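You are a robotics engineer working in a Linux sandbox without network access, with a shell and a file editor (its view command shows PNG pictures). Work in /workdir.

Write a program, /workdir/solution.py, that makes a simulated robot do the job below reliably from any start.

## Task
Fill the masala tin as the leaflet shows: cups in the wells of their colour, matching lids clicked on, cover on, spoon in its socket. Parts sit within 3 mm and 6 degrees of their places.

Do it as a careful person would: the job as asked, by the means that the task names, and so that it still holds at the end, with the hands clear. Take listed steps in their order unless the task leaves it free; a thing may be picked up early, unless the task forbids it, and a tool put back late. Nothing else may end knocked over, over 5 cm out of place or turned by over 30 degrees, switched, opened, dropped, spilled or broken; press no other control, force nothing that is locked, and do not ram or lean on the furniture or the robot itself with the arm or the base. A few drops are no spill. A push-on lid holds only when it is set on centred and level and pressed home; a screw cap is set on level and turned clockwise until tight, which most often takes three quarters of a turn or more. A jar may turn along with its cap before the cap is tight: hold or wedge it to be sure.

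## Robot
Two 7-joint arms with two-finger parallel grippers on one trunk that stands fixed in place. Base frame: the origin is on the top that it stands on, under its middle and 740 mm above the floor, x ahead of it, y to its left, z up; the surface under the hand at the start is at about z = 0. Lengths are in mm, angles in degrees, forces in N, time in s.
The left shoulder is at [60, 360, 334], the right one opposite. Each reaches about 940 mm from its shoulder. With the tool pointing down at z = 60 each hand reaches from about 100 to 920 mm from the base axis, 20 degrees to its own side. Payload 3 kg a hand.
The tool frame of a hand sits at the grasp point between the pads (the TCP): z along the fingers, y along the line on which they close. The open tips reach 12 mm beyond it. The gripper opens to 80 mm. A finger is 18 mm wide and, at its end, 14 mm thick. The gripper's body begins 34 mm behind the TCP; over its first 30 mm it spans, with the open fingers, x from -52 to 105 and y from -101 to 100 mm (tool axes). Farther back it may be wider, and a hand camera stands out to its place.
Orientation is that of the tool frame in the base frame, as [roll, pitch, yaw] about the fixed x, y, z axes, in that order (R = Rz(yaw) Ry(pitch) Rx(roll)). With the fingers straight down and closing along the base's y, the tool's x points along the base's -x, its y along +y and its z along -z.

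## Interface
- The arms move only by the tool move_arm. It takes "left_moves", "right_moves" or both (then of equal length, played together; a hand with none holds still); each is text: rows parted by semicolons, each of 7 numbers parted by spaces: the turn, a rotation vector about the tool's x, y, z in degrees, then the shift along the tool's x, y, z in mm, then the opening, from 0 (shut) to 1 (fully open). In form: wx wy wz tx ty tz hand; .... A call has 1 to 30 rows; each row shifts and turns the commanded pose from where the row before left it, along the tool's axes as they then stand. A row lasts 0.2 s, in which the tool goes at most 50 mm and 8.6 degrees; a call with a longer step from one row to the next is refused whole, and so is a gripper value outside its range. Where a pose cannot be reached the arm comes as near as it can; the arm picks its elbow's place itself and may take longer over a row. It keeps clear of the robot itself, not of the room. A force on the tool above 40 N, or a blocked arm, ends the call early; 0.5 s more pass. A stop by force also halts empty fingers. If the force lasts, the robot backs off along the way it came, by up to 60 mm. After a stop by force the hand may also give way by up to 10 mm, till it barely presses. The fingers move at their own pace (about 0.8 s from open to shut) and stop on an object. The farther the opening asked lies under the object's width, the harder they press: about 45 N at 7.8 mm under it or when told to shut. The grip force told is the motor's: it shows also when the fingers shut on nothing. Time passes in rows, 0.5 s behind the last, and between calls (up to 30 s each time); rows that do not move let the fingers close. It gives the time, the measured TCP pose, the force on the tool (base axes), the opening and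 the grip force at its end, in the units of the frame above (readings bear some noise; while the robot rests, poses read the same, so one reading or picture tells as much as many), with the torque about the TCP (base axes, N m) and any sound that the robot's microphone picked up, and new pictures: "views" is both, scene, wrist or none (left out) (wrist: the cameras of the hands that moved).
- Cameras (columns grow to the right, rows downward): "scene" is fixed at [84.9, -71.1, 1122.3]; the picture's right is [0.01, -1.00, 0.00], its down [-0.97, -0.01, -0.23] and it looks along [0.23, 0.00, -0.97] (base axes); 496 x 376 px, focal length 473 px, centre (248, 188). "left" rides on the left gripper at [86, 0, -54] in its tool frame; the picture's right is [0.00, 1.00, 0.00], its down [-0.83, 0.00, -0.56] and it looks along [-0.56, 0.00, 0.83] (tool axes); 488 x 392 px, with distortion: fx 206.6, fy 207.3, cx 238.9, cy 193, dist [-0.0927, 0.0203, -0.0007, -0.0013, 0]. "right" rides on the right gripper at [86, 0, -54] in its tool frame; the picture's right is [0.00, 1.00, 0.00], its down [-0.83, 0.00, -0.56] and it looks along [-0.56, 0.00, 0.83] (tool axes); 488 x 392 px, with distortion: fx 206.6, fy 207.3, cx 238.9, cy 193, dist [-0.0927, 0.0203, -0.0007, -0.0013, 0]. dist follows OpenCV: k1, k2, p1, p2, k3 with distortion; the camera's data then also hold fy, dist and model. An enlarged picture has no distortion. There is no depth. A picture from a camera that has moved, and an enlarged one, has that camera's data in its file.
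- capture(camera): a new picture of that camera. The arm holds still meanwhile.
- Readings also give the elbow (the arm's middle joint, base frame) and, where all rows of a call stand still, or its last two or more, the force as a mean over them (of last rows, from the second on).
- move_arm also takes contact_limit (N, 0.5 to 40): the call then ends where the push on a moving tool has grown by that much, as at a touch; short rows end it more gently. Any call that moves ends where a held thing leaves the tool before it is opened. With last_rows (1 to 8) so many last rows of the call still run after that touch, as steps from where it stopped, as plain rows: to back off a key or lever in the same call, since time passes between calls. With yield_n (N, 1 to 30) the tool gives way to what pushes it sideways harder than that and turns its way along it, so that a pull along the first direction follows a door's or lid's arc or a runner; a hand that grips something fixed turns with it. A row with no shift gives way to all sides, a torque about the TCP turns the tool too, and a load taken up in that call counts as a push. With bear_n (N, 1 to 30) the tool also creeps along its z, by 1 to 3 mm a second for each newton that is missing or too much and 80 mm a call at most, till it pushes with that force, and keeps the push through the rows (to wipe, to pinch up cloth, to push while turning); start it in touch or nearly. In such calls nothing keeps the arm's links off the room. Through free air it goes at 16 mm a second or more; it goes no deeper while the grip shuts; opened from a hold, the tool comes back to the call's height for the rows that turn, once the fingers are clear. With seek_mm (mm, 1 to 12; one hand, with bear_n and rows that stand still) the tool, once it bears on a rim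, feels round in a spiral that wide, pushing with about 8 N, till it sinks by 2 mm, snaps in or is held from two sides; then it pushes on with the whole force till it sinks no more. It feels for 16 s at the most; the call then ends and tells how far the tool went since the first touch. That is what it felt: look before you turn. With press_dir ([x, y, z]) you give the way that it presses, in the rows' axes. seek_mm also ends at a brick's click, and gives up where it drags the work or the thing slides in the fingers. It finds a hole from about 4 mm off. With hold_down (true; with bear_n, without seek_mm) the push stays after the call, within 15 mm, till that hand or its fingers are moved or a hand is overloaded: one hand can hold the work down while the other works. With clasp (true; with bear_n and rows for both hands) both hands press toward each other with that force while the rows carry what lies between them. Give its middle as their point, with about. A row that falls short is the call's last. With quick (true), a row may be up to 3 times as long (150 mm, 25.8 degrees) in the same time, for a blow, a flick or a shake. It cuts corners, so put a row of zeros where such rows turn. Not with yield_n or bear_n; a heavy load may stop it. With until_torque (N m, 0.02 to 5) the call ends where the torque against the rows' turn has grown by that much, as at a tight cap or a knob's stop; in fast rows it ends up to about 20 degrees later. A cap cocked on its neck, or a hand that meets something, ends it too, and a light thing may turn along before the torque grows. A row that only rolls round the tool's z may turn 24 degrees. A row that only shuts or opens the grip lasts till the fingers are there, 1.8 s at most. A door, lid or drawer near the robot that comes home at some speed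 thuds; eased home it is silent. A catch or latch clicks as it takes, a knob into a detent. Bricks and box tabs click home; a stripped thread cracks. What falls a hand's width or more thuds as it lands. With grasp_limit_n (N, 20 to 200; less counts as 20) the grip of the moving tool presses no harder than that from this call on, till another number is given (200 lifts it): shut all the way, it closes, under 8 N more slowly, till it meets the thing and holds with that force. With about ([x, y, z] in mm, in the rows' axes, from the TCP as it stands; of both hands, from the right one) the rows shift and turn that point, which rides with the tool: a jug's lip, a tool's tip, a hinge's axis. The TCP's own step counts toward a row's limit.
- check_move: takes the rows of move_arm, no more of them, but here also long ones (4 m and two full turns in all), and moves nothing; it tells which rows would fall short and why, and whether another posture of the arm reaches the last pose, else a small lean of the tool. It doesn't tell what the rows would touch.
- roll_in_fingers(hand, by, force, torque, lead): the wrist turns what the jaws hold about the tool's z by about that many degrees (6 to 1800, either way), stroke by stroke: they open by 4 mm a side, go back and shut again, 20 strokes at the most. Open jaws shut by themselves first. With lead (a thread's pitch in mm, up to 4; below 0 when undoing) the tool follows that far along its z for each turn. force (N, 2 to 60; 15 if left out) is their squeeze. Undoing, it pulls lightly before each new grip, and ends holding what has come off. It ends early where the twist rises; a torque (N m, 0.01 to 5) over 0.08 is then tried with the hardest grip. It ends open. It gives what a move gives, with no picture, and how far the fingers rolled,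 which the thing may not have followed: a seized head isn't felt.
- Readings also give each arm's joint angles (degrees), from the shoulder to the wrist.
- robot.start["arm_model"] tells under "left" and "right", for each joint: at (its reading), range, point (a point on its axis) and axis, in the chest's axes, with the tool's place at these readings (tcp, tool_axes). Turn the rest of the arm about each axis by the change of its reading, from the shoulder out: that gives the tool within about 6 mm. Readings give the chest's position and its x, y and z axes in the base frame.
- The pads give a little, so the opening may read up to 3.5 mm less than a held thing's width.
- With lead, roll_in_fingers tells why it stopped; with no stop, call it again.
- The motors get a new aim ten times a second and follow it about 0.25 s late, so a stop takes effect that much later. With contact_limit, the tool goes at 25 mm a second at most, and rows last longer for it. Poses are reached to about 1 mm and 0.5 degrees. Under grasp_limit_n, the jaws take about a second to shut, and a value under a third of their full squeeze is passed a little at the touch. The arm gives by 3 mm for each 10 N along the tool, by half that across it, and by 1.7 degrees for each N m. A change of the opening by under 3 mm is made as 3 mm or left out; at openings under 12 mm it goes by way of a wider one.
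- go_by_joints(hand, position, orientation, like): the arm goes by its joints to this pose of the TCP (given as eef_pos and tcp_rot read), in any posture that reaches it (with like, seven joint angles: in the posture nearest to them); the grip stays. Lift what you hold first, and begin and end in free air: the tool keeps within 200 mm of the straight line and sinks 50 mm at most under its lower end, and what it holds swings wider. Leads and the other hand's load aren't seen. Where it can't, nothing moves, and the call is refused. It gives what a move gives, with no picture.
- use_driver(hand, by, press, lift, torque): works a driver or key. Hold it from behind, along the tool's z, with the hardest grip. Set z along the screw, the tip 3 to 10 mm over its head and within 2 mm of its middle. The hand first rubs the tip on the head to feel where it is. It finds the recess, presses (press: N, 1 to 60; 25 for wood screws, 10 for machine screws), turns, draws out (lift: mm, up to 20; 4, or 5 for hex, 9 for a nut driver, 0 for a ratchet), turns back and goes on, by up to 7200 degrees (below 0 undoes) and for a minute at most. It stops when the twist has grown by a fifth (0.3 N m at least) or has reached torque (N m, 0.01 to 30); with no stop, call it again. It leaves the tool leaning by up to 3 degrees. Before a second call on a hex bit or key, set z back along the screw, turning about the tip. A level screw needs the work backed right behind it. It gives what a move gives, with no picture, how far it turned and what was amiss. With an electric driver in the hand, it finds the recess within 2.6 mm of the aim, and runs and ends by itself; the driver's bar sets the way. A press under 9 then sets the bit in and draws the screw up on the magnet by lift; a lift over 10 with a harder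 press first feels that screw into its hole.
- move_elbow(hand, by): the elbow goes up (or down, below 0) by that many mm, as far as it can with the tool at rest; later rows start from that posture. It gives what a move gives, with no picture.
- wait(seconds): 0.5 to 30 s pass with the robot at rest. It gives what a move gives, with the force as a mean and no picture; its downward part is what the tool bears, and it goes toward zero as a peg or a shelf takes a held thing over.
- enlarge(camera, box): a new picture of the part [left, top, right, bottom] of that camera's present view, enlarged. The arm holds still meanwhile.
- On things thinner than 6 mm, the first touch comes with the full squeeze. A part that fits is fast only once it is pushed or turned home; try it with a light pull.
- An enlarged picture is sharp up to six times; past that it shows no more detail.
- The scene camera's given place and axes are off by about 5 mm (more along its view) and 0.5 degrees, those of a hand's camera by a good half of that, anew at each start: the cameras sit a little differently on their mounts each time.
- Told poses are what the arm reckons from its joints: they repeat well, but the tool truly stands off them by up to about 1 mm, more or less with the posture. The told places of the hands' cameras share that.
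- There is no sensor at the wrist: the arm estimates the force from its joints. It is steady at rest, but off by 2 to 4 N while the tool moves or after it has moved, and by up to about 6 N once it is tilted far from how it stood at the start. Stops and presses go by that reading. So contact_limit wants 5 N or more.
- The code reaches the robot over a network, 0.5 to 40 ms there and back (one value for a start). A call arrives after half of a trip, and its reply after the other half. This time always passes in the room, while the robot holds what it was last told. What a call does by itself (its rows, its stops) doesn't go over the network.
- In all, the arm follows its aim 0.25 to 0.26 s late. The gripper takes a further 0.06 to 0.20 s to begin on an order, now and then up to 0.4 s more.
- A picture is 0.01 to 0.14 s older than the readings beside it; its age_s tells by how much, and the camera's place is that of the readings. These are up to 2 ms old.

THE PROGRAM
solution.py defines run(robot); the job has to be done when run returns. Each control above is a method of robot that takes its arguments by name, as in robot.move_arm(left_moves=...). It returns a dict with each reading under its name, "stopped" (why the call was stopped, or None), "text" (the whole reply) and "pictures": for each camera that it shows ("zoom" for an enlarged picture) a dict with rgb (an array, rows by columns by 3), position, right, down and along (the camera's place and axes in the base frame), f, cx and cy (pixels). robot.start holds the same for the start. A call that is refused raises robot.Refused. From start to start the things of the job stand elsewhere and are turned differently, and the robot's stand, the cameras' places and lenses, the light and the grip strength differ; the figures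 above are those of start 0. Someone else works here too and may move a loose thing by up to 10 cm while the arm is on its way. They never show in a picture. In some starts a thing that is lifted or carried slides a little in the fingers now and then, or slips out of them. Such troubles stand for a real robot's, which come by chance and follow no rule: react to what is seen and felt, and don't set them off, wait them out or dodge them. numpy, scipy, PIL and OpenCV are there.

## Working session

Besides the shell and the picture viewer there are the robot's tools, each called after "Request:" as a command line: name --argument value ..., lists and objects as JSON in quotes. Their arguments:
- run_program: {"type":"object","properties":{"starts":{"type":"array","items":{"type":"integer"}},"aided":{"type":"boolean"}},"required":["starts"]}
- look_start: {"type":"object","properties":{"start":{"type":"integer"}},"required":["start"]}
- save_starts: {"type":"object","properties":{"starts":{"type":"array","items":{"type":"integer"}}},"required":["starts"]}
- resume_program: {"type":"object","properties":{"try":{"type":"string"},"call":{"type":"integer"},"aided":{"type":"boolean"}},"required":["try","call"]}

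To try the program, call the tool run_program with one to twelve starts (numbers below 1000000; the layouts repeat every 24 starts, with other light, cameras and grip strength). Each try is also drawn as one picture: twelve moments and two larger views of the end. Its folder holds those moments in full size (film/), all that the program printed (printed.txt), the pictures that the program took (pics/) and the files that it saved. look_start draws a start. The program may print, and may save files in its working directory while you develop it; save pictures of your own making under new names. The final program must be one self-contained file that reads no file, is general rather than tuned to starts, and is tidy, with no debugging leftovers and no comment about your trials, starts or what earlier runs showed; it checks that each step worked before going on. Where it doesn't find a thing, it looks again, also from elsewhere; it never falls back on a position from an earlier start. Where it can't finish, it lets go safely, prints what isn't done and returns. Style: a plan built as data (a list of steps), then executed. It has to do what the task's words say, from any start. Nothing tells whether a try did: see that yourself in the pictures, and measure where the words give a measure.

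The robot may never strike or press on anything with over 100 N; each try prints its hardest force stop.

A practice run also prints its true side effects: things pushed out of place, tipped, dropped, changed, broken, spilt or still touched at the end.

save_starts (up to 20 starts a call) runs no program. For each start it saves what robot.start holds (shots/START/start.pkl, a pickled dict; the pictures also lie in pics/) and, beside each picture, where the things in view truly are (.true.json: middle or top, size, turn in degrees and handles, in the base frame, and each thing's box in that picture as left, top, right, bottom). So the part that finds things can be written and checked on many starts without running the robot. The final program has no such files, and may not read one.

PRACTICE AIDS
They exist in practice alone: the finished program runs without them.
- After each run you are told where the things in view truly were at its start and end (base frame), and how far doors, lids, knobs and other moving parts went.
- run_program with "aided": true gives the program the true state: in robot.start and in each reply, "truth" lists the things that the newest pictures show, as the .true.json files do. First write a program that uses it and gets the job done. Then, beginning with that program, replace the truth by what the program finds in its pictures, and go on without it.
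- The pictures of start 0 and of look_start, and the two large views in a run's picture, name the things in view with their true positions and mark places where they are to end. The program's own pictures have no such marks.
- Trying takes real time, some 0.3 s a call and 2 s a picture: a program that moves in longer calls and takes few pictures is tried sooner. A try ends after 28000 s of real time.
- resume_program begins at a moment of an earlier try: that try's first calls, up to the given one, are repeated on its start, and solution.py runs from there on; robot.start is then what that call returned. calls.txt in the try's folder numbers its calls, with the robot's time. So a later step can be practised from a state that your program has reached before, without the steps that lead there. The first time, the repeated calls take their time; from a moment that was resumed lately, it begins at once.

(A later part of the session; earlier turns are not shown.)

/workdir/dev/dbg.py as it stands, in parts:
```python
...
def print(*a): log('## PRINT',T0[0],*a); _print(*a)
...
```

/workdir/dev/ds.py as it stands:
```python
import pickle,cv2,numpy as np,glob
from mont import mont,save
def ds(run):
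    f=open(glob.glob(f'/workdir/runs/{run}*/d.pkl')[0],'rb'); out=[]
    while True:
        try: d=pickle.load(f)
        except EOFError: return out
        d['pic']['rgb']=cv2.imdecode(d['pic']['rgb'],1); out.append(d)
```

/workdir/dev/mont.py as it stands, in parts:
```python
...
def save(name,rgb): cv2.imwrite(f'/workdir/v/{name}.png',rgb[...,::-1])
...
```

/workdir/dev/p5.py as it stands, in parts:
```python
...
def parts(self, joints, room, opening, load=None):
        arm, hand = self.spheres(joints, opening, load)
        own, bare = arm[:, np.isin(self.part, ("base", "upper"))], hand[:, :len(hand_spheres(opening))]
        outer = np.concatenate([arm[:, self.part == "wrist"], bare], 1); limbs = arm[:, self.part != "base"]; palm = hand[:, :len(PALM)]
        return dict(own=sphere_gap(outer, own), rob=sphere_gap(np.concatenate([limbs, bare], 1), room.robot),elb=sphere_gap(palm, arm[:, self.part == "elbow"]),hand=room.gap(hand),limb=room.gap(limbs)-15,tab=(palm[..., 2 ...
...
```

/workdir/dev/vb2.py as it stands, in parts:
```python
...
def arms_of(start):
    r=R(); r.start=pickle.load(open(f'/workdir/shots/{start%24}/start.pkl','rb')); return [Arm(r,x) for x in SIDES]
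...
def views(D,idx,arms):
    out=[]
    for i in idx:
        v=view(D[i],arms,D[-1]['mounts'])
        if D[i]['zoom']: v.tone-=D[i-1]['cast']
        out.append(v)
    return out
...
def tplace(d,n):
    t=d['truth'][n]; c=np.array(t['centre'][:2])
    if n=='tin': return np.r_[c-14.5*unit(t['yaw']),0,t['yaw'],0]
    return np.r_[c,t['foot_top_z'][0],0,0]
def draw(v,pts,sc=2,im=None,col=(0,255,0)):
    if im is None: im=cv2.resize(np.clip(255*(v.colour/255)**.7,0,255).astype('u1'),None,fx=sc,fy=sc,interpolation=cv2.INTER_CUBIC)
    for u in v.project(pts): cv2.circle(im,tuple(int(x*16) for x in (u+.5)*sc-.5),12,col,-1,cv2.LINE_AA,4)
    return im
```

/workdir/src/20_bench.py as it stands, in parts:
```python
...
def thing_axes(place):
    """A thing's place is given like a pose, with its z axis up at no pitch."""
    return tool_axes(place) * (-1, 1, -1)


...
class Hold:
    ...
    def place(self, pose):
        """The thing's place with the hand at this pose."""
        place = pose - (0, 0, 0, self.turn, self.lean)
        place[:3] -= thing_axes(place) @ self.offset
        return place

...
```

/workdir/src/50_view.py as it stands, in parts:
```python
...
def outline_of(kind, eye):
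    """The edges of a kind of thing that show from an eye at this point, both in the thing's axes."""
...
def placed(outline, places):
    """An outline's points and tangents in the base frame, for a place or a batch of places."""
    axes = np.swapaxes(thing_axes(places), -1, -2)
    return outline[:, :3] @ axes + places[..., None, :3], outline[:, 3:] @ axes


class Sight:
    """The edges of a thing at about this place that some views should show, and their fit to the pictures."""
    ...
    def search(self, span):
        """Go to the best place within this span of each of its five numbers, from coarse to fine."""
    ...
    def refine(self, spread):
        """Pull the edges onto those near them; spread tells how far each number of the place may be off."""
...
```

Request:
run_program --starts '[7,5]' --aided true

```text
start 7: the program ran to its end; ended at 1002 s after 548 calls; force stops 0; side effects: none; picture: runs/019_start7/film.png
truly, at the start (base frame, mm): masala tin base middle [250.0, -93.0, 18.0], turned -176.0 degrees; masala cup middle [377.0, 81.0, 21.0], turned -110.0 degrees; turmeric cup middle [516.0, 133.0, 21.0], turned -78.0 degrees; chilli cup middle [123.0, 210.0, 21.0], turned 134.0 degrees; fennel cup middle [228.0, 314.0, 21.0], turned -160.0 degrees; mustard cup middle [455.0, 271.0, 21.0], turned -145.0 degrees; cumin cup middle [547.0, 32.0, 21.0], turned -18.0 degrees; coriander cup middle [363.0, 360.0, 21.0], turned -97.0 degrees; masala tin cover middle [442.0, -370.0, 43.0], turned -167.0 degrees; spice spoon middle [530.0, -85.0, 6.0], turned -159.0 degrees; masala lid middle [257.0, -289.0, 12.0], turned -106.0 degrees; turmeric lid middle [420.0, 172.0, 12.0], turned 46.0 degrees; chilli lid middle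 [189.0, 116.0, 12.0], turned -60.0 degrees; fennel lid middle [205.0, -501.0, 12.0], turned 61.0 degrees; mustard lid middle [436.0, -44.0, 12.0], turned -112.0 degrees; cumin lid middle [450.0, -166.0, 12.0], turned 30.0 degrees
truly, at the end (base frame, mm): masala tin base middle [250.0, -93.0, 18.0], turned -176.0 degrees; masala cup middle [264.0, -92.0, 25.0], turned -106.0 degrees; turmeric cup middle [269.0, -161.0, 25.0], turned -74.0 degrees; chilli cup middle [206.0, -130.0, 25.0], turned 93.0 degrees; fennel cup middle [202.0, -63.0, 25.0], turned -98.0 degrees; mustard cup middle [455.0, 271.0, 21.0], turned -145.0 degrees; cumin cup middle [547.0, 32.0, 21.0], turned -18.0 degrees; coriander cup middle [327.0, -123.0, 25.0], turned -33.0 degrees; masala tin cover middle [442.0, -370.0, 43.0], turned -167.0 degrees; spice spoon middle [530.0, -85.0, 6.0], turned -159.0 degrees; masala lid middle [257.0, -289.0, 12.0], turned -106.0 degrees; turmeric lid middle [420.0, 172.0, 12.0], turned 46.0 degrees; chilli lid middle [189.0, 116.0, 12.0], turned -60.0 degrees; fennel lid middle [205.0, -501.0, 12.0], turned 61.0 degrees; mustard lid middle [436.0, -44.0, 12.0], turned -112.0 degrees; cumin lid middle [450.0, -166.0, 12.0], turned 30.0 degrees
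coriander cup into its well: the coriander cup doesn't sit right
coriander cup into its well: not found: coriander cup
coriander cup into its well: not found: coriander cup
coriander cup into its well: not found: coriander cup
coriander cup into its well: not found: coriander cup
coriander cup into its well: not found: coriander cup
coriander cup into its well: not found: coriander cup
coriander cup into its well: not found: coriander cup
Not done: coriander cup into its well; cumin cup into its well; mustard cup into its well; fennel lid onto its cup; chilli lid onto its cup; turmeric lid onto its cup; masala lid onto its cup; coriander lid onto its cup; cumin lid onto its cup; mustard lid onto its cup; cover onto the tin; spoon into its socket; hands clear

start 5: the program ran to its end; ended at 798 s after 523 calls; force stops 0; side effects: none; picture: runs/019_start5/film.png
truly, at the start (base frame, mm): masala tin base middle [344.0, 97.0, 18.0], turned -90.0 degrees; masala cup middle [554.0, 447.0, 21.0], turned -94.0 degrees; turmeric cup middle [118.0, 121.0, 21.0], turned 73.0 degrees; chilli cup middle [287.0, 281.0, 21.0], turned -175.0 degrees; fennel cup middle [458.0, 480.0, 21.0], turned 112.0 degrees; mustard cup middle [463.0, 560.0, 21.0], turned 17.0 degrees; cumin cup middle [509.0, 344.0, 21.0], turned 95.0 degrees; masala tin cover middle [429.0, -240.0, 43.0], turned -161.0 degrees; spice spoon middle [506.0, 68.0, 6.0], turned -172.0 degrees; masala lid middle [115.0, -187.0, 12.0], turned 59.0 degrees; turmeric lid middle [315.0, 434.0, 12.0], turned 158.0 degrees; fennel lid middle [195.0, -352.0, 12.0], turned -139.0 degrees; mustard lid middle [290.0, 541.0, 12.0], turned -163.0 degrees; cumin lid middle [92.0, 11.0, 12.0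], turned -23.0 degrees; coriander lid middle [377.0, 303.0, 12.0], turned 146.0 degrees; leaflet middle [711.0, 129.0, 133.0], turned -89.0 degrees
truly, at the end (base frame, mm): masala tin base middle [344.0, 98.0, 18.0], turned -90.0 degrees; masala cup middle [344.0, 113.0, 25.0], turned -94.0 degrees; turmeric cup middle [413.0, 113.0, 25.0], turned 133.0 degrees; chilli cup middle [378.0, 54.0, 25.0], turned -175.0 degrees; fennel cup middle [309.0, 51.0, 25.0], turned 53.0 degrees; mustard cup middle [275.0, 112.0, 25.0], turned 107.0 degrees; cumin cup middle [310.0, 172.0, 25.0], turned 125.0 degrees; coriander cup middle [378.0, 171.0, 25.0], turned -123.0 degrees; masala tin cover middle [345.0, 113.0, 59.0], turned -161.0 degrees; spice spoon middle [343.0, -20.0, 57.0], turned -88.0 degrees; masala lid middle [344.0, 113.0, 52.0], turned 73.0 degrees; turmeric lid middle [413.0, 113.0, 52.0], turned 113.0 degrees; chilli lid middle [378.0, 54.0, 52.0], turned -125.0 degrees; fennel lid middle [309.0, 51.0, 52.0], turned -94.0 degrees; mustard lid middle [275.0, 112.0, 52.0], turned -147.0 degrees; cumin lid middle [310.0, 172.0, 52.0], turned -9.0 degrees
The masala tin is filled and closed.
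```

```bash
cd /workdir; for s in 7 5; do echo "== $s"; grep -e '^##' -e 'lower' -e 'is_home' -e 'plan ' -e elbow runs/019_start$s/log.txt | cut -c1-150 | head -44; done; sed -n '/STEP coriander cup/,/PRINT/p' runs/019_start7/log.txt | cut -c1-170 | tail -16
```

```text
== 7
#  lower True dz 1.47 dxy [-0.1,0.0] snap False
#   is_home masala cup True 0.88 [0.1,-0.7] err [-0.3 -1.2  0. ] tilt 0
   plan aside 7s True
#  lower True dz 1.07 dxy [0.2,-0.3] snap False
#   is_home fennel cup True 0.70 [0.6,-1.0] err [-0.2 -0.2  0. ] tilt 0
#  lower True dz 1.13 dxy [-1.0,0.1] snap False
#   is_home chilli cup True 0.77 [-1.8,-1.2] err [ 1.  -1.9  0. ] tilt 0
#  lower True dz 0.97 dxy [0.6,-0.5] snap False
#   is_home turmeric cup True 0.81 [0.1,-0.8] err [-0.4 -0.8  0. ] tilt 0
#  lower True dz 0.41 dxy [0.8,-0.5] snap False
##  is_home coriander cup False 0.78 [3.6,-2.5] err [-2.4  0.8  0. ] tilt 0
## PRINT 257.00 coriander cup into its well: the coriander cup doesn't sit right
## PRINT 366.90 coriander cup into its well: not found: coriander cup
## PRINT 471.20 coriander cup into its well: not found: coriander cup
## PRINT 574.60 coriander cup into its well: not found: coriander cup
## PRINT 680.00 coriander cup into its well: not found: coriander cup
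## PRINT 786.30 coriander cup into its well: not found: coriander cup
## PRINT 892.10 coriander cup into its well: not found: coriander cup
## PRINT 997.60 coriander cup into its well: not found: coriander cup
## PRINT 1002.20 Not done: coriander cup into its well; cumin cup into its well; mustard cup into its well; fennel lid onto its cup; chilli lid onto i
== 5
#  lower True dz 1.16 dxy [-0.0,1.2] snap False
#   is_home masala cup True 0.81 [1.0,0.6] err [-0.4  0.1  0. ] tilt 0
#  lower True dz 1.07 dxy [-0.6,-0.5] snap False
#   is_home fennel cup True 0.64 [2.3,0.1] err [-0.7 -0.1  0. ] tilt 0
#  lower True dz 0.42 dxy [0.4,0.5] snap False
#   is_home chilli cup True 0.76 [-0.3,0.7] err [ 0.7 -0.4  0. ] tilt 0
#  lower True dz 0.81 dxy [0.9,0.2] snap False
#   is_home turmeric cup True 0.83 [0.9,-0.3] err [-0.4  0.6  0. ] tilt 0
#  lower True dz 1.11 dxy [1.0,0.4] snap False
#   is_home coriander cup True 0.72 [1.1,-2.2] err [-1.3  1.1  0. ] tilt 0
   plan aside 19s True
#  lower True dz 0.88 dxy [-0.2,-0.1] snap False
#   is_home cumin cup True 0.73 [-0.7,0.6] err [ 0.8 -0.1  0. ] tilt 0
#  lower True dz 0.90 dxy [0.7,0.6] snap False
#   is_home mustard cup True 0.74 [1.5,0.3] err [-1.1  0.1  0. ] tilt 0
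#  lower True dz -0.51 dxy [0.6,0.4] snap True
#   is_home fennel lid True 0.63 [-0.5,-1.2] err [1.6 2.2 0. ] tilt 0
#  lower True dz -0.53 dxy [-0.8,-0.7] snap True
#   is_home chilli lid True 0.72 [0.0,0.4] err [-1.  -0.7  0. ] tilt 0
   plan aside 6s True
#  lower True dz -1.02 dxy [-0.1,0.8] snap True
#   is_home turmeric lid True 0.79 [0.9,1.3] err [-0.8 -1.3  0. ] tilt 0
##  REFUSED go_by_joints the left arm refused: it found no way there; nothing moved [104.76407234356168, -167.13362149134892, 103.99999999999994]
#  lower True dz 0.98 dxy [-1.1,0.2] snap True
#   is_home masala lid True 0.71 [-0.3,0.7] err [-0.4  0.   0. ] tilt 0
#  lower True dz -1.17 dxy [-0.1,0.2] snap True
#   is_home coriander lid True 0.67 [0.9,-0.7] err ?
#  lower True dz -1.62 dxy [0.4,0.8] snap True
#   is_home cumin lid True 0.65 [1.0,1.1] err [-0.5 -1.7  0. ] tilt 0
   plan aside 8s True
#  lower True dz 5.60 dxy [0.4,0.3] snap True
#   is_home mustard lid True 0.64 [1.0,-0.3] err [-0.7  0.4  0. ] tilt 0
#  lower False dz 2.34 dxy [0.1,0.2] snap False
#  lower True dz 1.64 dxy [0.2,0.2] snap False
#   is_home cover True 0.88 [0.9,1.2] err [-1.6 -1.6  0. ] tilt 0
#  lower True dz -2.22 dxy [3.1,-6.9] snap False
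## PRINT 798.50 The masala tin is filled and closed.
      r move 245.80 [362.5,359.0,89.3,465.2,-0.1] F [-0.9,-0.2,0.1] w 48.60  
      r move 249.50 [327.2,-122.4,89.6,529.2,-0.2] F [-1.4,0.6,0.5] w 48.60  
      pic 40
      pic 41
    in hand [0.65, 0.61] [-1.8,0.6,0.1,0.0,-0.0] err [-1.7  1.2  1.1] tilt 0
    confirm tin True 0.66 0.00 by [-1.5,1.3,0.0,-0.3] err [-2.1  0.3  0. ] tilt 0
      r move 251.90 [327.2,-123.1,57.6,529.2,-0.2] F [-0.8,0.2,0.5] w 48.60  
      r move 252.60 [327.3,-123.2,50.5,529.1,-0.2] F [-0.9,-0.1,1.8] w 48.60  
      r move 254.70 [326.9,-123.5,36.9,529.2,-0.2] F [-1.0,-0.7,2.4] w 48.60 {'contact_limit': 8.0} ["stopped in row 7 (right hand): the force on the tool changed by as m
#  lower True dz 0.41 dxy [0.8,-0.5] snap False
      r move 255.70 [326.9,-123.5,36.8,529.2,-0.2] F [-0.3,-0.1,1.0] w 57.80  
      r move 257.00 [327.1,-123.4,104.6,529.2,-0.2] F [-0.1,-1.7,-0.1] w 57.80  
      pic 42
    confirm tin True 0.61 0.00 by [0.3,-0.0,0.0,0.2] err [-1.7  0.3  0. ] tilt 0
##  is_home coriander cup False 0.78 [3.6,-2.5] err [-2.4  0.8  0. ] tilt 0
## PRINT 257.00 coriander cup into its well: the coriander cup doesn't sit right
```

View /workdir/runs/019_start5/film.png

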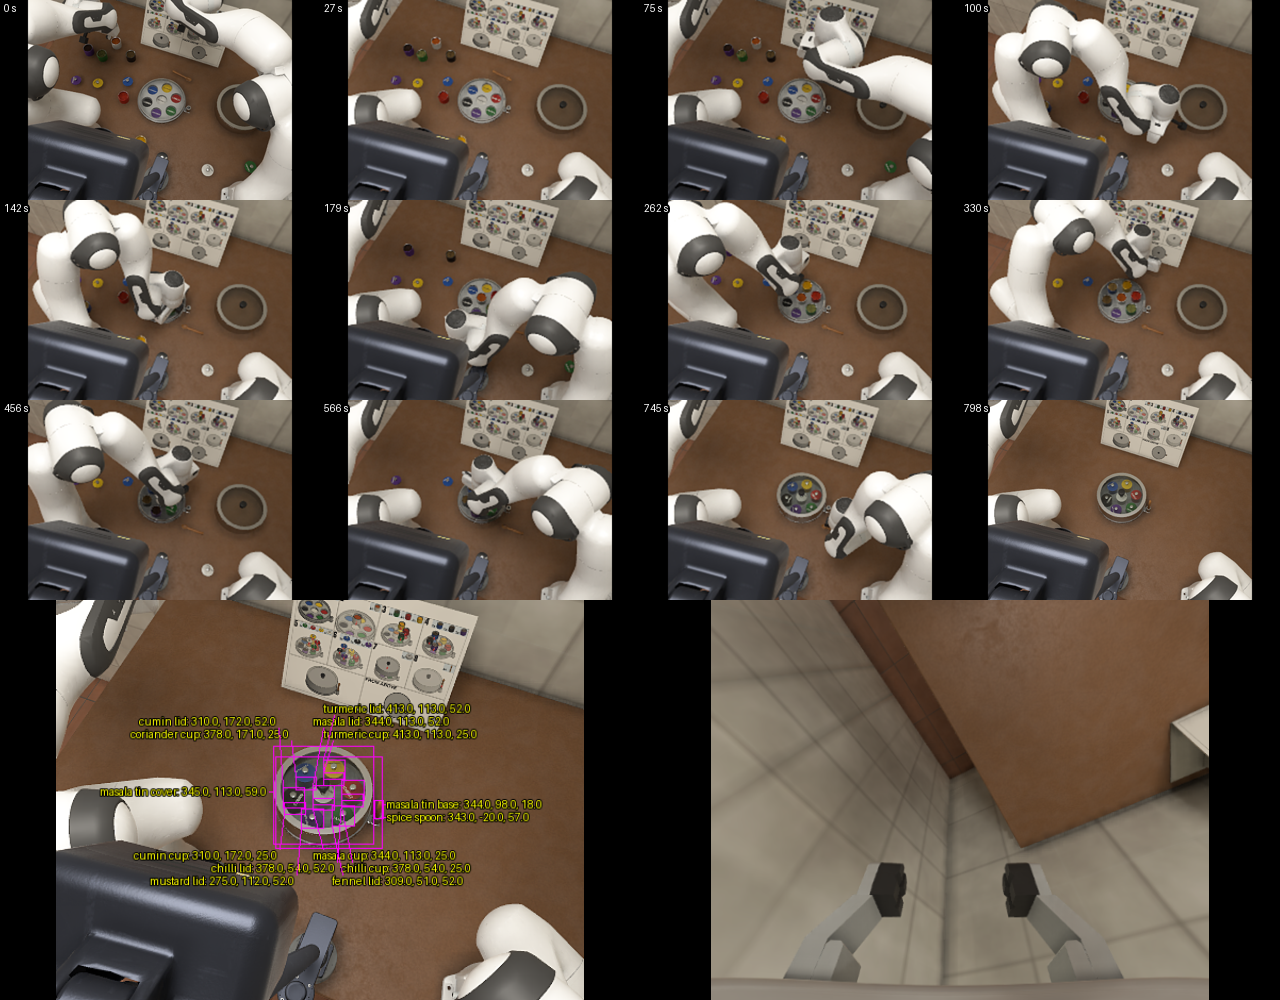

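```bash
cd /workdir; sed -n '/STEP mustard lid/,/STEP hands/p' runs/019_start5/log.txt | grep -v 'pic ' | cut -c1-230 | awk '/STEP/{n=0} /in hand/{n=1} n||/STEP/' | grep -v -e go_b | head -64
```

```text
# STEP mustard lid onto its cup 653.00
    in hand [0.63, 0.62] [0.7,-0.5,1.0,0.0,-0.2] err [-0.2  0.3  0.6] tilt 0
    confirm tin True 0.65 0.00 by [-1.4,1.5,0.0,-0.8] err [-0.7 -0.   0. ] tilt 0
      l move 699.50 [274.8,112.7,81.9,-389.4,0.4] F [-1.8,-0.9,1.7] w 13.50  
      l move 700.20 [275.0,111.9,74.2,-389.4,0.4] F [-1.3,-1.2,1.0] w 13.50  
      l move 701.90 [274.7,112.0,65.4,-389.4,0.4] F [-0.4,2.4,2.8] w 13.50 {'contact_limit': 8.0} ["stopped in row 6 (left hand): the force on the tool changed by as much as was asked; the commanded pose now lies on the row's line
      l move 704.40 [275.2,111.8,62.4,-389.5,0.1] F [-6.1,3.3,28.2] w 13.50 {'bear_n': 28} ['heard: snap']
      l move 705.20 [274.5,112.8,68.7,-389.0,0.6] F [-1.4,0.5,-0.7] w 13.50  
#  lower True dz 5.60 dxy [0.4,0.3] snap True
      l move 706.10 [274.7,111.8,68.8,-389.0,0.6] F [-0.8,-0.7,1.2] w 22.40  
      l move 707.00 [274.8,112.5,103.6,-389.0,0.4] F [-1.2,-1.9,0.2] w 22.40  
    confirm tin True 0.66 0.00 by [-0.0,-0.2,0.0,-0.0] err [-0.7 -0.3  0. ] tilt 0
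#   is_home mustard lid True 0.64 [1.0,-0.3] err [-0.7  0.4  0. ] tilt 0
# STEP cover onto the tin 707.00
    in hand [0.82, 0.82] [-0.3,-0.7,0.2,0.0,-0.5] err [-0.3 -1.4 -0.5] tilt 0
    confirm tin True 0.68 0.00 by [0.9,0.4,0.0,0.7] err [0.2 0.1 0. ] tilt 0
      r move 725.10 [345.3,113.9,121.5,59.9,-0.1] F [0.6,-1.6,-3.6] w 29.10  
      r move 725.80 [345.0,113.1,113.6,59.9,0.0] F [1.2,-0.1,-2.0] w 29.10  
      r move 728.30 [344.6,113.6,94.9,59.9,0.0] F [0.7,-1.7,-2.6] w 29.10 {'contact_limit': 8.0} ["stopped in row 9 (right hand): the force on the tool changed by as much as was asked; the commanded pose now lies on the row's line
#  lower False dz 2.34 dxy [0.1,0.2] snap False
      r move 730.20 [344.7,113.1,155.5,59.9,0.0] F [1.8,0.6,-2.4] w 29.10  
    in hand [0.81, 0.81] [-0.7,-1.0,-0.6,0.0,0.9] err [-1.1 -1.3  2.4] tilt 1
    confirm tin True 0.69 0.00 by [-0.0,-0.0,0.0,-0.0] err [0.2 0.1 0. ] tilt 0
      r move 731.90 [345.1,113.6,120.5,59.9,-0.7] F [1.1,-1.3,-3.0] w 29.10  
      r move 732.60 [345.2,113.4,112.6,59.9,-0.7] F [0.9,-0.3,-2.0] w 29.10  
      r move 735.20 [344.8,113.6,94.8,59.9,-0.6] F [0.1,-0.4,-2.6] w 29.10 {'contact_limit': 8.0} ["stopped in row 9 (right hand): the force on the tool changed by as much as was asked; the commanded pose now lies on the row's lin
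#  lower True dz 1.64 dxy [0.2,0.2] snap False
      r move 736.10 [345.1,114.1,95.3,59.9,-0.6] F [0.3,-0.5,0.2] w 38.00  
      r move 737.00 [345.4,114.1,125.6,59.9,-0.6] F [0.4,0.7,0.7] w 38.00  
    confirm tin True 0.52 0.00 by [-0.8,-1.2,0.0,-0.5] err [-0.6 -1.1  0. ] tilt 0
#   is_home cover True 0.88 [0.9,1.2] err [-1.6 -1.6  0. ] tilt 0
# STEP spoon into its socket 737.00
    in hand [0.39, 0.41] [-1.4,2.2,0.2,0.0,0.2] err [-0.6  0.8 -1.4] tilt 45.0 yaw 91.0
      l move 757.80 [448.4,18.5,235.4,-269.9,45.3] F [-3.0,-0.6,2.6] w 53.30 {'contact_limit': 8.0} 
      l move 759.00 [448.6,18.6,235.4,-270.0,45.4] F [-1.8,1.2,2.7] w 21.30  
      r move 760.20 [449.1,-24.9,205.8,90.4,-44.7] F [1.2,-0.5,0.9] w 46.50  
      r move 762.10 [448.9,-117.2,297.9,90.4,-44.8] F [2.3,-2.0,0.1] w 46.50  
      l move 772.10 [353.9,-17.2,193.9,-433.0,4.0] F [0.3,1.0,1.2] w 21.30  
      l move 773.20 [344.2,-20.3,189.0,-449.7,0.0] F [-0.7,-0.2,0.6] w 21.30  
    in hand [0.7, 0.72] [-0.7,-3.1,0.2,0.0,-0.0] err [-0.5 -3.9 -0. ] tilt 0.0 yaw -89.0
    confirm tin True 0.64 0.00 by [-3.1,1.0,0.0,1.1] err [-3.7 -0.1  0. ] tilt 0
      l move 775.40 [344.5,-16.9,137.2,-449.6,0.0] F [-1.5,0.0,1.7] w 21.30  
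      l move 776.20 [344.7,-17.0,129.5,-449.6,0.0] F [-1.5,0.2,2.2] w 21.30  
      l move 777.60 [345.2,-17.3,125.5,-449.6,0.0] F [-1.0,-0.3,0.1] w 21.30 {'contact_limit': 8.0} ["stopped in row 5 (left hand): the force on the tool changed by as much as was asked; the commanded pose now lies on the row's li
      l move 793.90 [346.8,-23.9,91.3,-449.8,0.5] F [-1.8,-2.5,3.1] w 21.30 {'bear_n': 12, 'seek_mm': 5} ['the left tool went since the first touch: [2.1, -6.4, -34.2]', 'stopped in row 2 (left hand): it sank and bears again, or i
#  lower True dz -2.22 dxy [3.1,-6.9] snap False
      l move 794.80 [346.7,-23.9,91.2,-449.8,0.4] F [-0.3,-2.8,1.2] w 30.40  
      l move 795.80 [346.7,-23.7,121.6,-449.8,0.4] F [-0.6,-0.5,0.2] w 30.40  
# STEP hands clear 795.80
```

```bash
cd /workdir/dev; cat > d7.py <<'EOF'
from vb2 import *
np.set_printoptions(precision=1)
ims=[]
for run,s in (('019_start5',5),('018_start20',20)):
    D=ds(run); arms=arms_of(s)
    i=[i for i,d in enumerate(D) if d['zoom'] and d['tag']=='spoon into its socket'][-1]
    V=views(D,[i-1,i],arms); p=D[i]['things']['spoon'][0]; t=D[i]['truth']['spoon']; print(p,t,D[i]['hold'],D[i]['pose'],arms[0].mount)
    a=Sight(V,'spoon',p).search((4,4,0,0,0)).refine((3,3,.5,0,.7)); print(a.place-p,a.score)
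    q=p.copy(); q[:3]=t['centre']-thing_axes(p)@(12.5,0,0)
    v=V[1]; o=a.parts[1][1]; im=draw(v,placed(o,a.place)[0],2); im=draw(v,placed(o,q)[0],2,im,(255,0,255))
    im=draw(v,placed(outline_of('socket',v.eye),tplace(D[i],'tin'))[0],2,im,(255,0,255))
    ims.append(im[:,250:730])
    j=i-2; v=views(D,[j],arms)[0]; p=D[j]['things']['spoon'][0]; t=D[j]['truth']['spoon']; q=p.copy(); q[:3]=t['centre']-thing_axes(p)@(12.5,0,0); o=Sight([v],'spoon',q).parts[0][1]
    ims.append(draw(v,placed(o,q)[0],2,None,(255,0,255))[:,350:630])
save('a',np.hstack(ims))
EOF
python3 d7.py
```

```text
[344.2 -19.8 139.3 -89.8 -90. ] {'name': 'spice spoon', 'centre': [344.0, -19.0, 152.0], 'size': [12.0, 23.0, 105.0], 'yaw': -89.0, 'tilt': 0, 'foot_top_z': [99.0, 204.0]} (array([49.7,  0. , -0.4]), np.float64(-359.9061649125447), np.float64(89.95039825935164)) [ 344.2  -20.3  189.  -449.7    0. ] [0.1 1.2 1.9]
[-0.7 -3.1  0.2  0.  -0. ] 0.6972851370516852
[ 364.8 -214.2  142.1  -92.   -90.4] {'name': 'spice spoon', 'centre': [365.0, -216.0, 154.0], 'size': [12.0, 23.0, 105.0], 'yaw': -92.0, 'tilt': 1, 'foot_top_z': [101.0, 206.0]} (array([50. ,  0. ,  0.5]), np.float64(360.05180542185644), np.float64(90.42926527388533)) [ 364.8 -213.4  192.1  268.1    0. ] [-1.8 -1.7 -1.5]
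[ 1.3 -2.3 -0.1  0.   0.1] 0.6910311750940787
```

View /workdir/v/a.png

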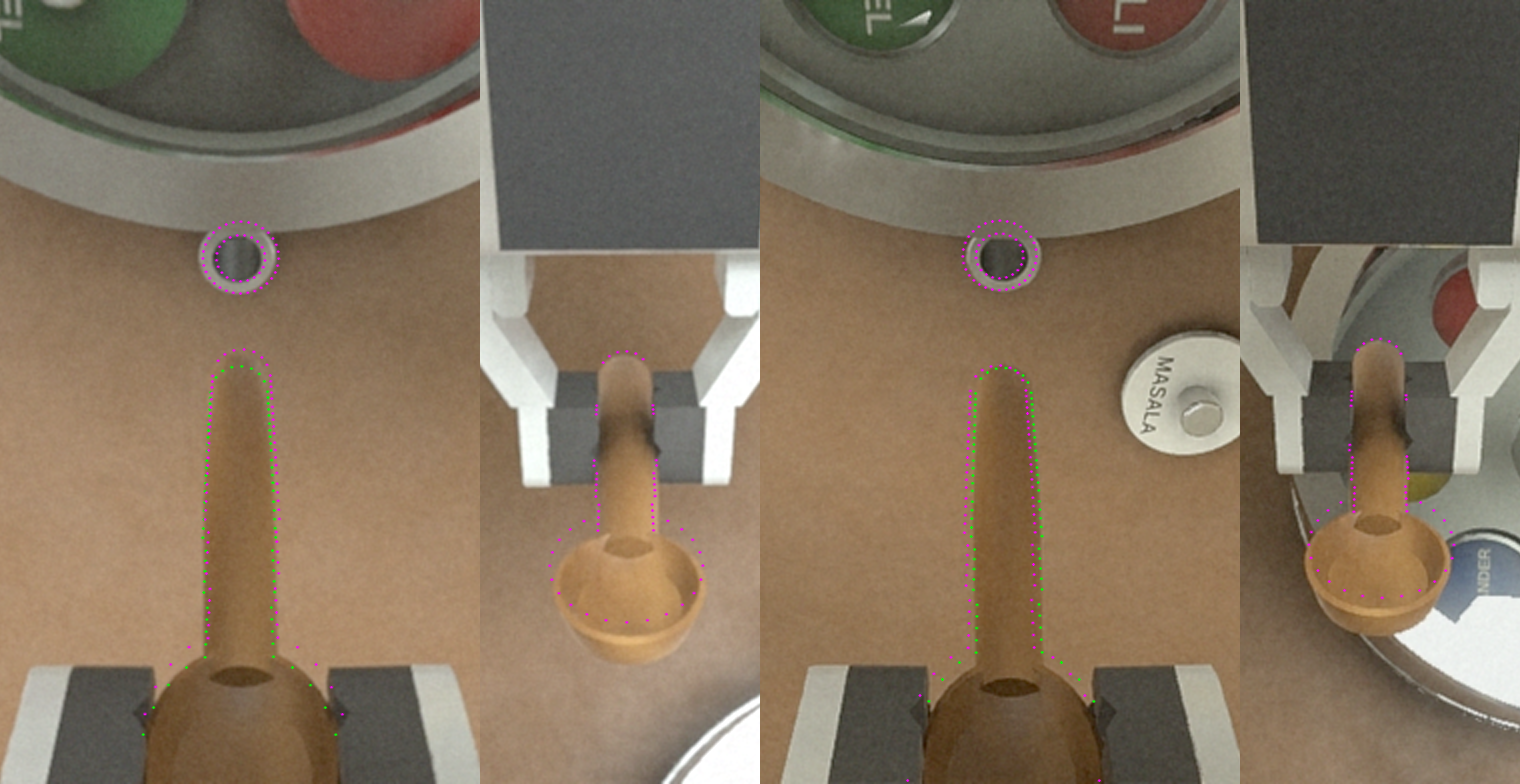

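```bash
cd /workdir/dev; cat > d8.py <<'EOF'
import vb2
from vb2 import *
C=[]
for run,s in (('019_start5',5),('018_start20',20),('018_start7',7)):
    D=ds(run); arms=arms_of(s)
    Z=[i for i,d in enumerate(D) if d['zoom'] and d['tag']=='spoon into its socket']
    for idx in ([Z[1],Z[2]-1,Z[2]],)+(([Z[3]-1,Z[3]],) if len(Z)>3 else ()):
        d=D[idx[-1]]; p=d['things']['spoon'][0]; C.append((views(D,idx,arms),p,np.array(d['truth']['spoon']['centre'])))
    del D
for rim,mid,ln in ((2,49.5,31),(3,49.5,31),(4,49.5,31),(3,50.5,31),(3,48.5,31),(3,50,30)):
    vb2.BOWL_RIM,vb2.BOWL_MIDDLE,vb2.BOWL_LENGTH=rim,mid,ln; out=[]
    for V,p,c in C:
        a=Sight(V,'spoon',p).search((3,3,0,0,0)).refine((2,2,1,0,.7)); b=Sight(V,'spoon',p).search((10,10,10,0,16)).refine((3,3,3,0,5))
        e=(a.place[:3]+thing_axes(a.place)@(12.5,0,0)-c)@thing_axes(p); out.append(f'{a.score:.2f}/{b.score:.2f} {e[0]:+.1f} {e[2]:+.1f}')
    print(rim,mid,ln,' | '.join(out))
EOF
python3 d8.py
```

```text
2 49.5 31 0.39/0.43 -1.4 -0.5 | 0.69/0.75 -0.4 -1.3 | 0.49/0.48 +2.1 +1.0 | 0.75/0.76 +0.3 -0.1 | 0.66/0.66 +1.4 +2.0
3 49.5 31 0.38/0.44 -1.1 -1.0 | 0.70/0.75 -0.1 -1.8 | 0.49/0.49 +2.1 +0.5 | 0.74/0.75 +0.5 -0.6 | 0.66/0.66 +1.5 +1.5
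4 49.5 31 0.40/0.43 -0.5 -1.2 | 0.71/0.74 -0.1 -3.0 | 0.50/0.50 +2.2 +0.0 | 0.73/0.76 +0.8 -1.1 | 0.67/0.67 +1.5 +1.0
3 50.5 31 0.43/0.42 -0.8 -0.4 | 0.69/0.75 -0.7 -1.4 | 0.50/0.50 +1.3 +0.3 | 0.74/0.76 +0.2 -0.0 | 0.67/0.67 +1.1 +1.7
3 48.5 31 0.38/0.42 -0.8 -1.2 | 0.71/0.75 -0.5 -3.3 | 0.48/0.49 +3.0 +0.6 | 0.73/0.76 +0.1 -2.2 | 0.64/0.64 +2.4 +1.7
3 50 30 0.40/0.45 -0.8 -0.8 | 0.70/0.75 -0.2 -1.9 | 0.49/0.49 +2.2 +0.5 | 0.75/0.76 -0.2 -0.4 | 0.66/0.66 +1.4 +1.5
```

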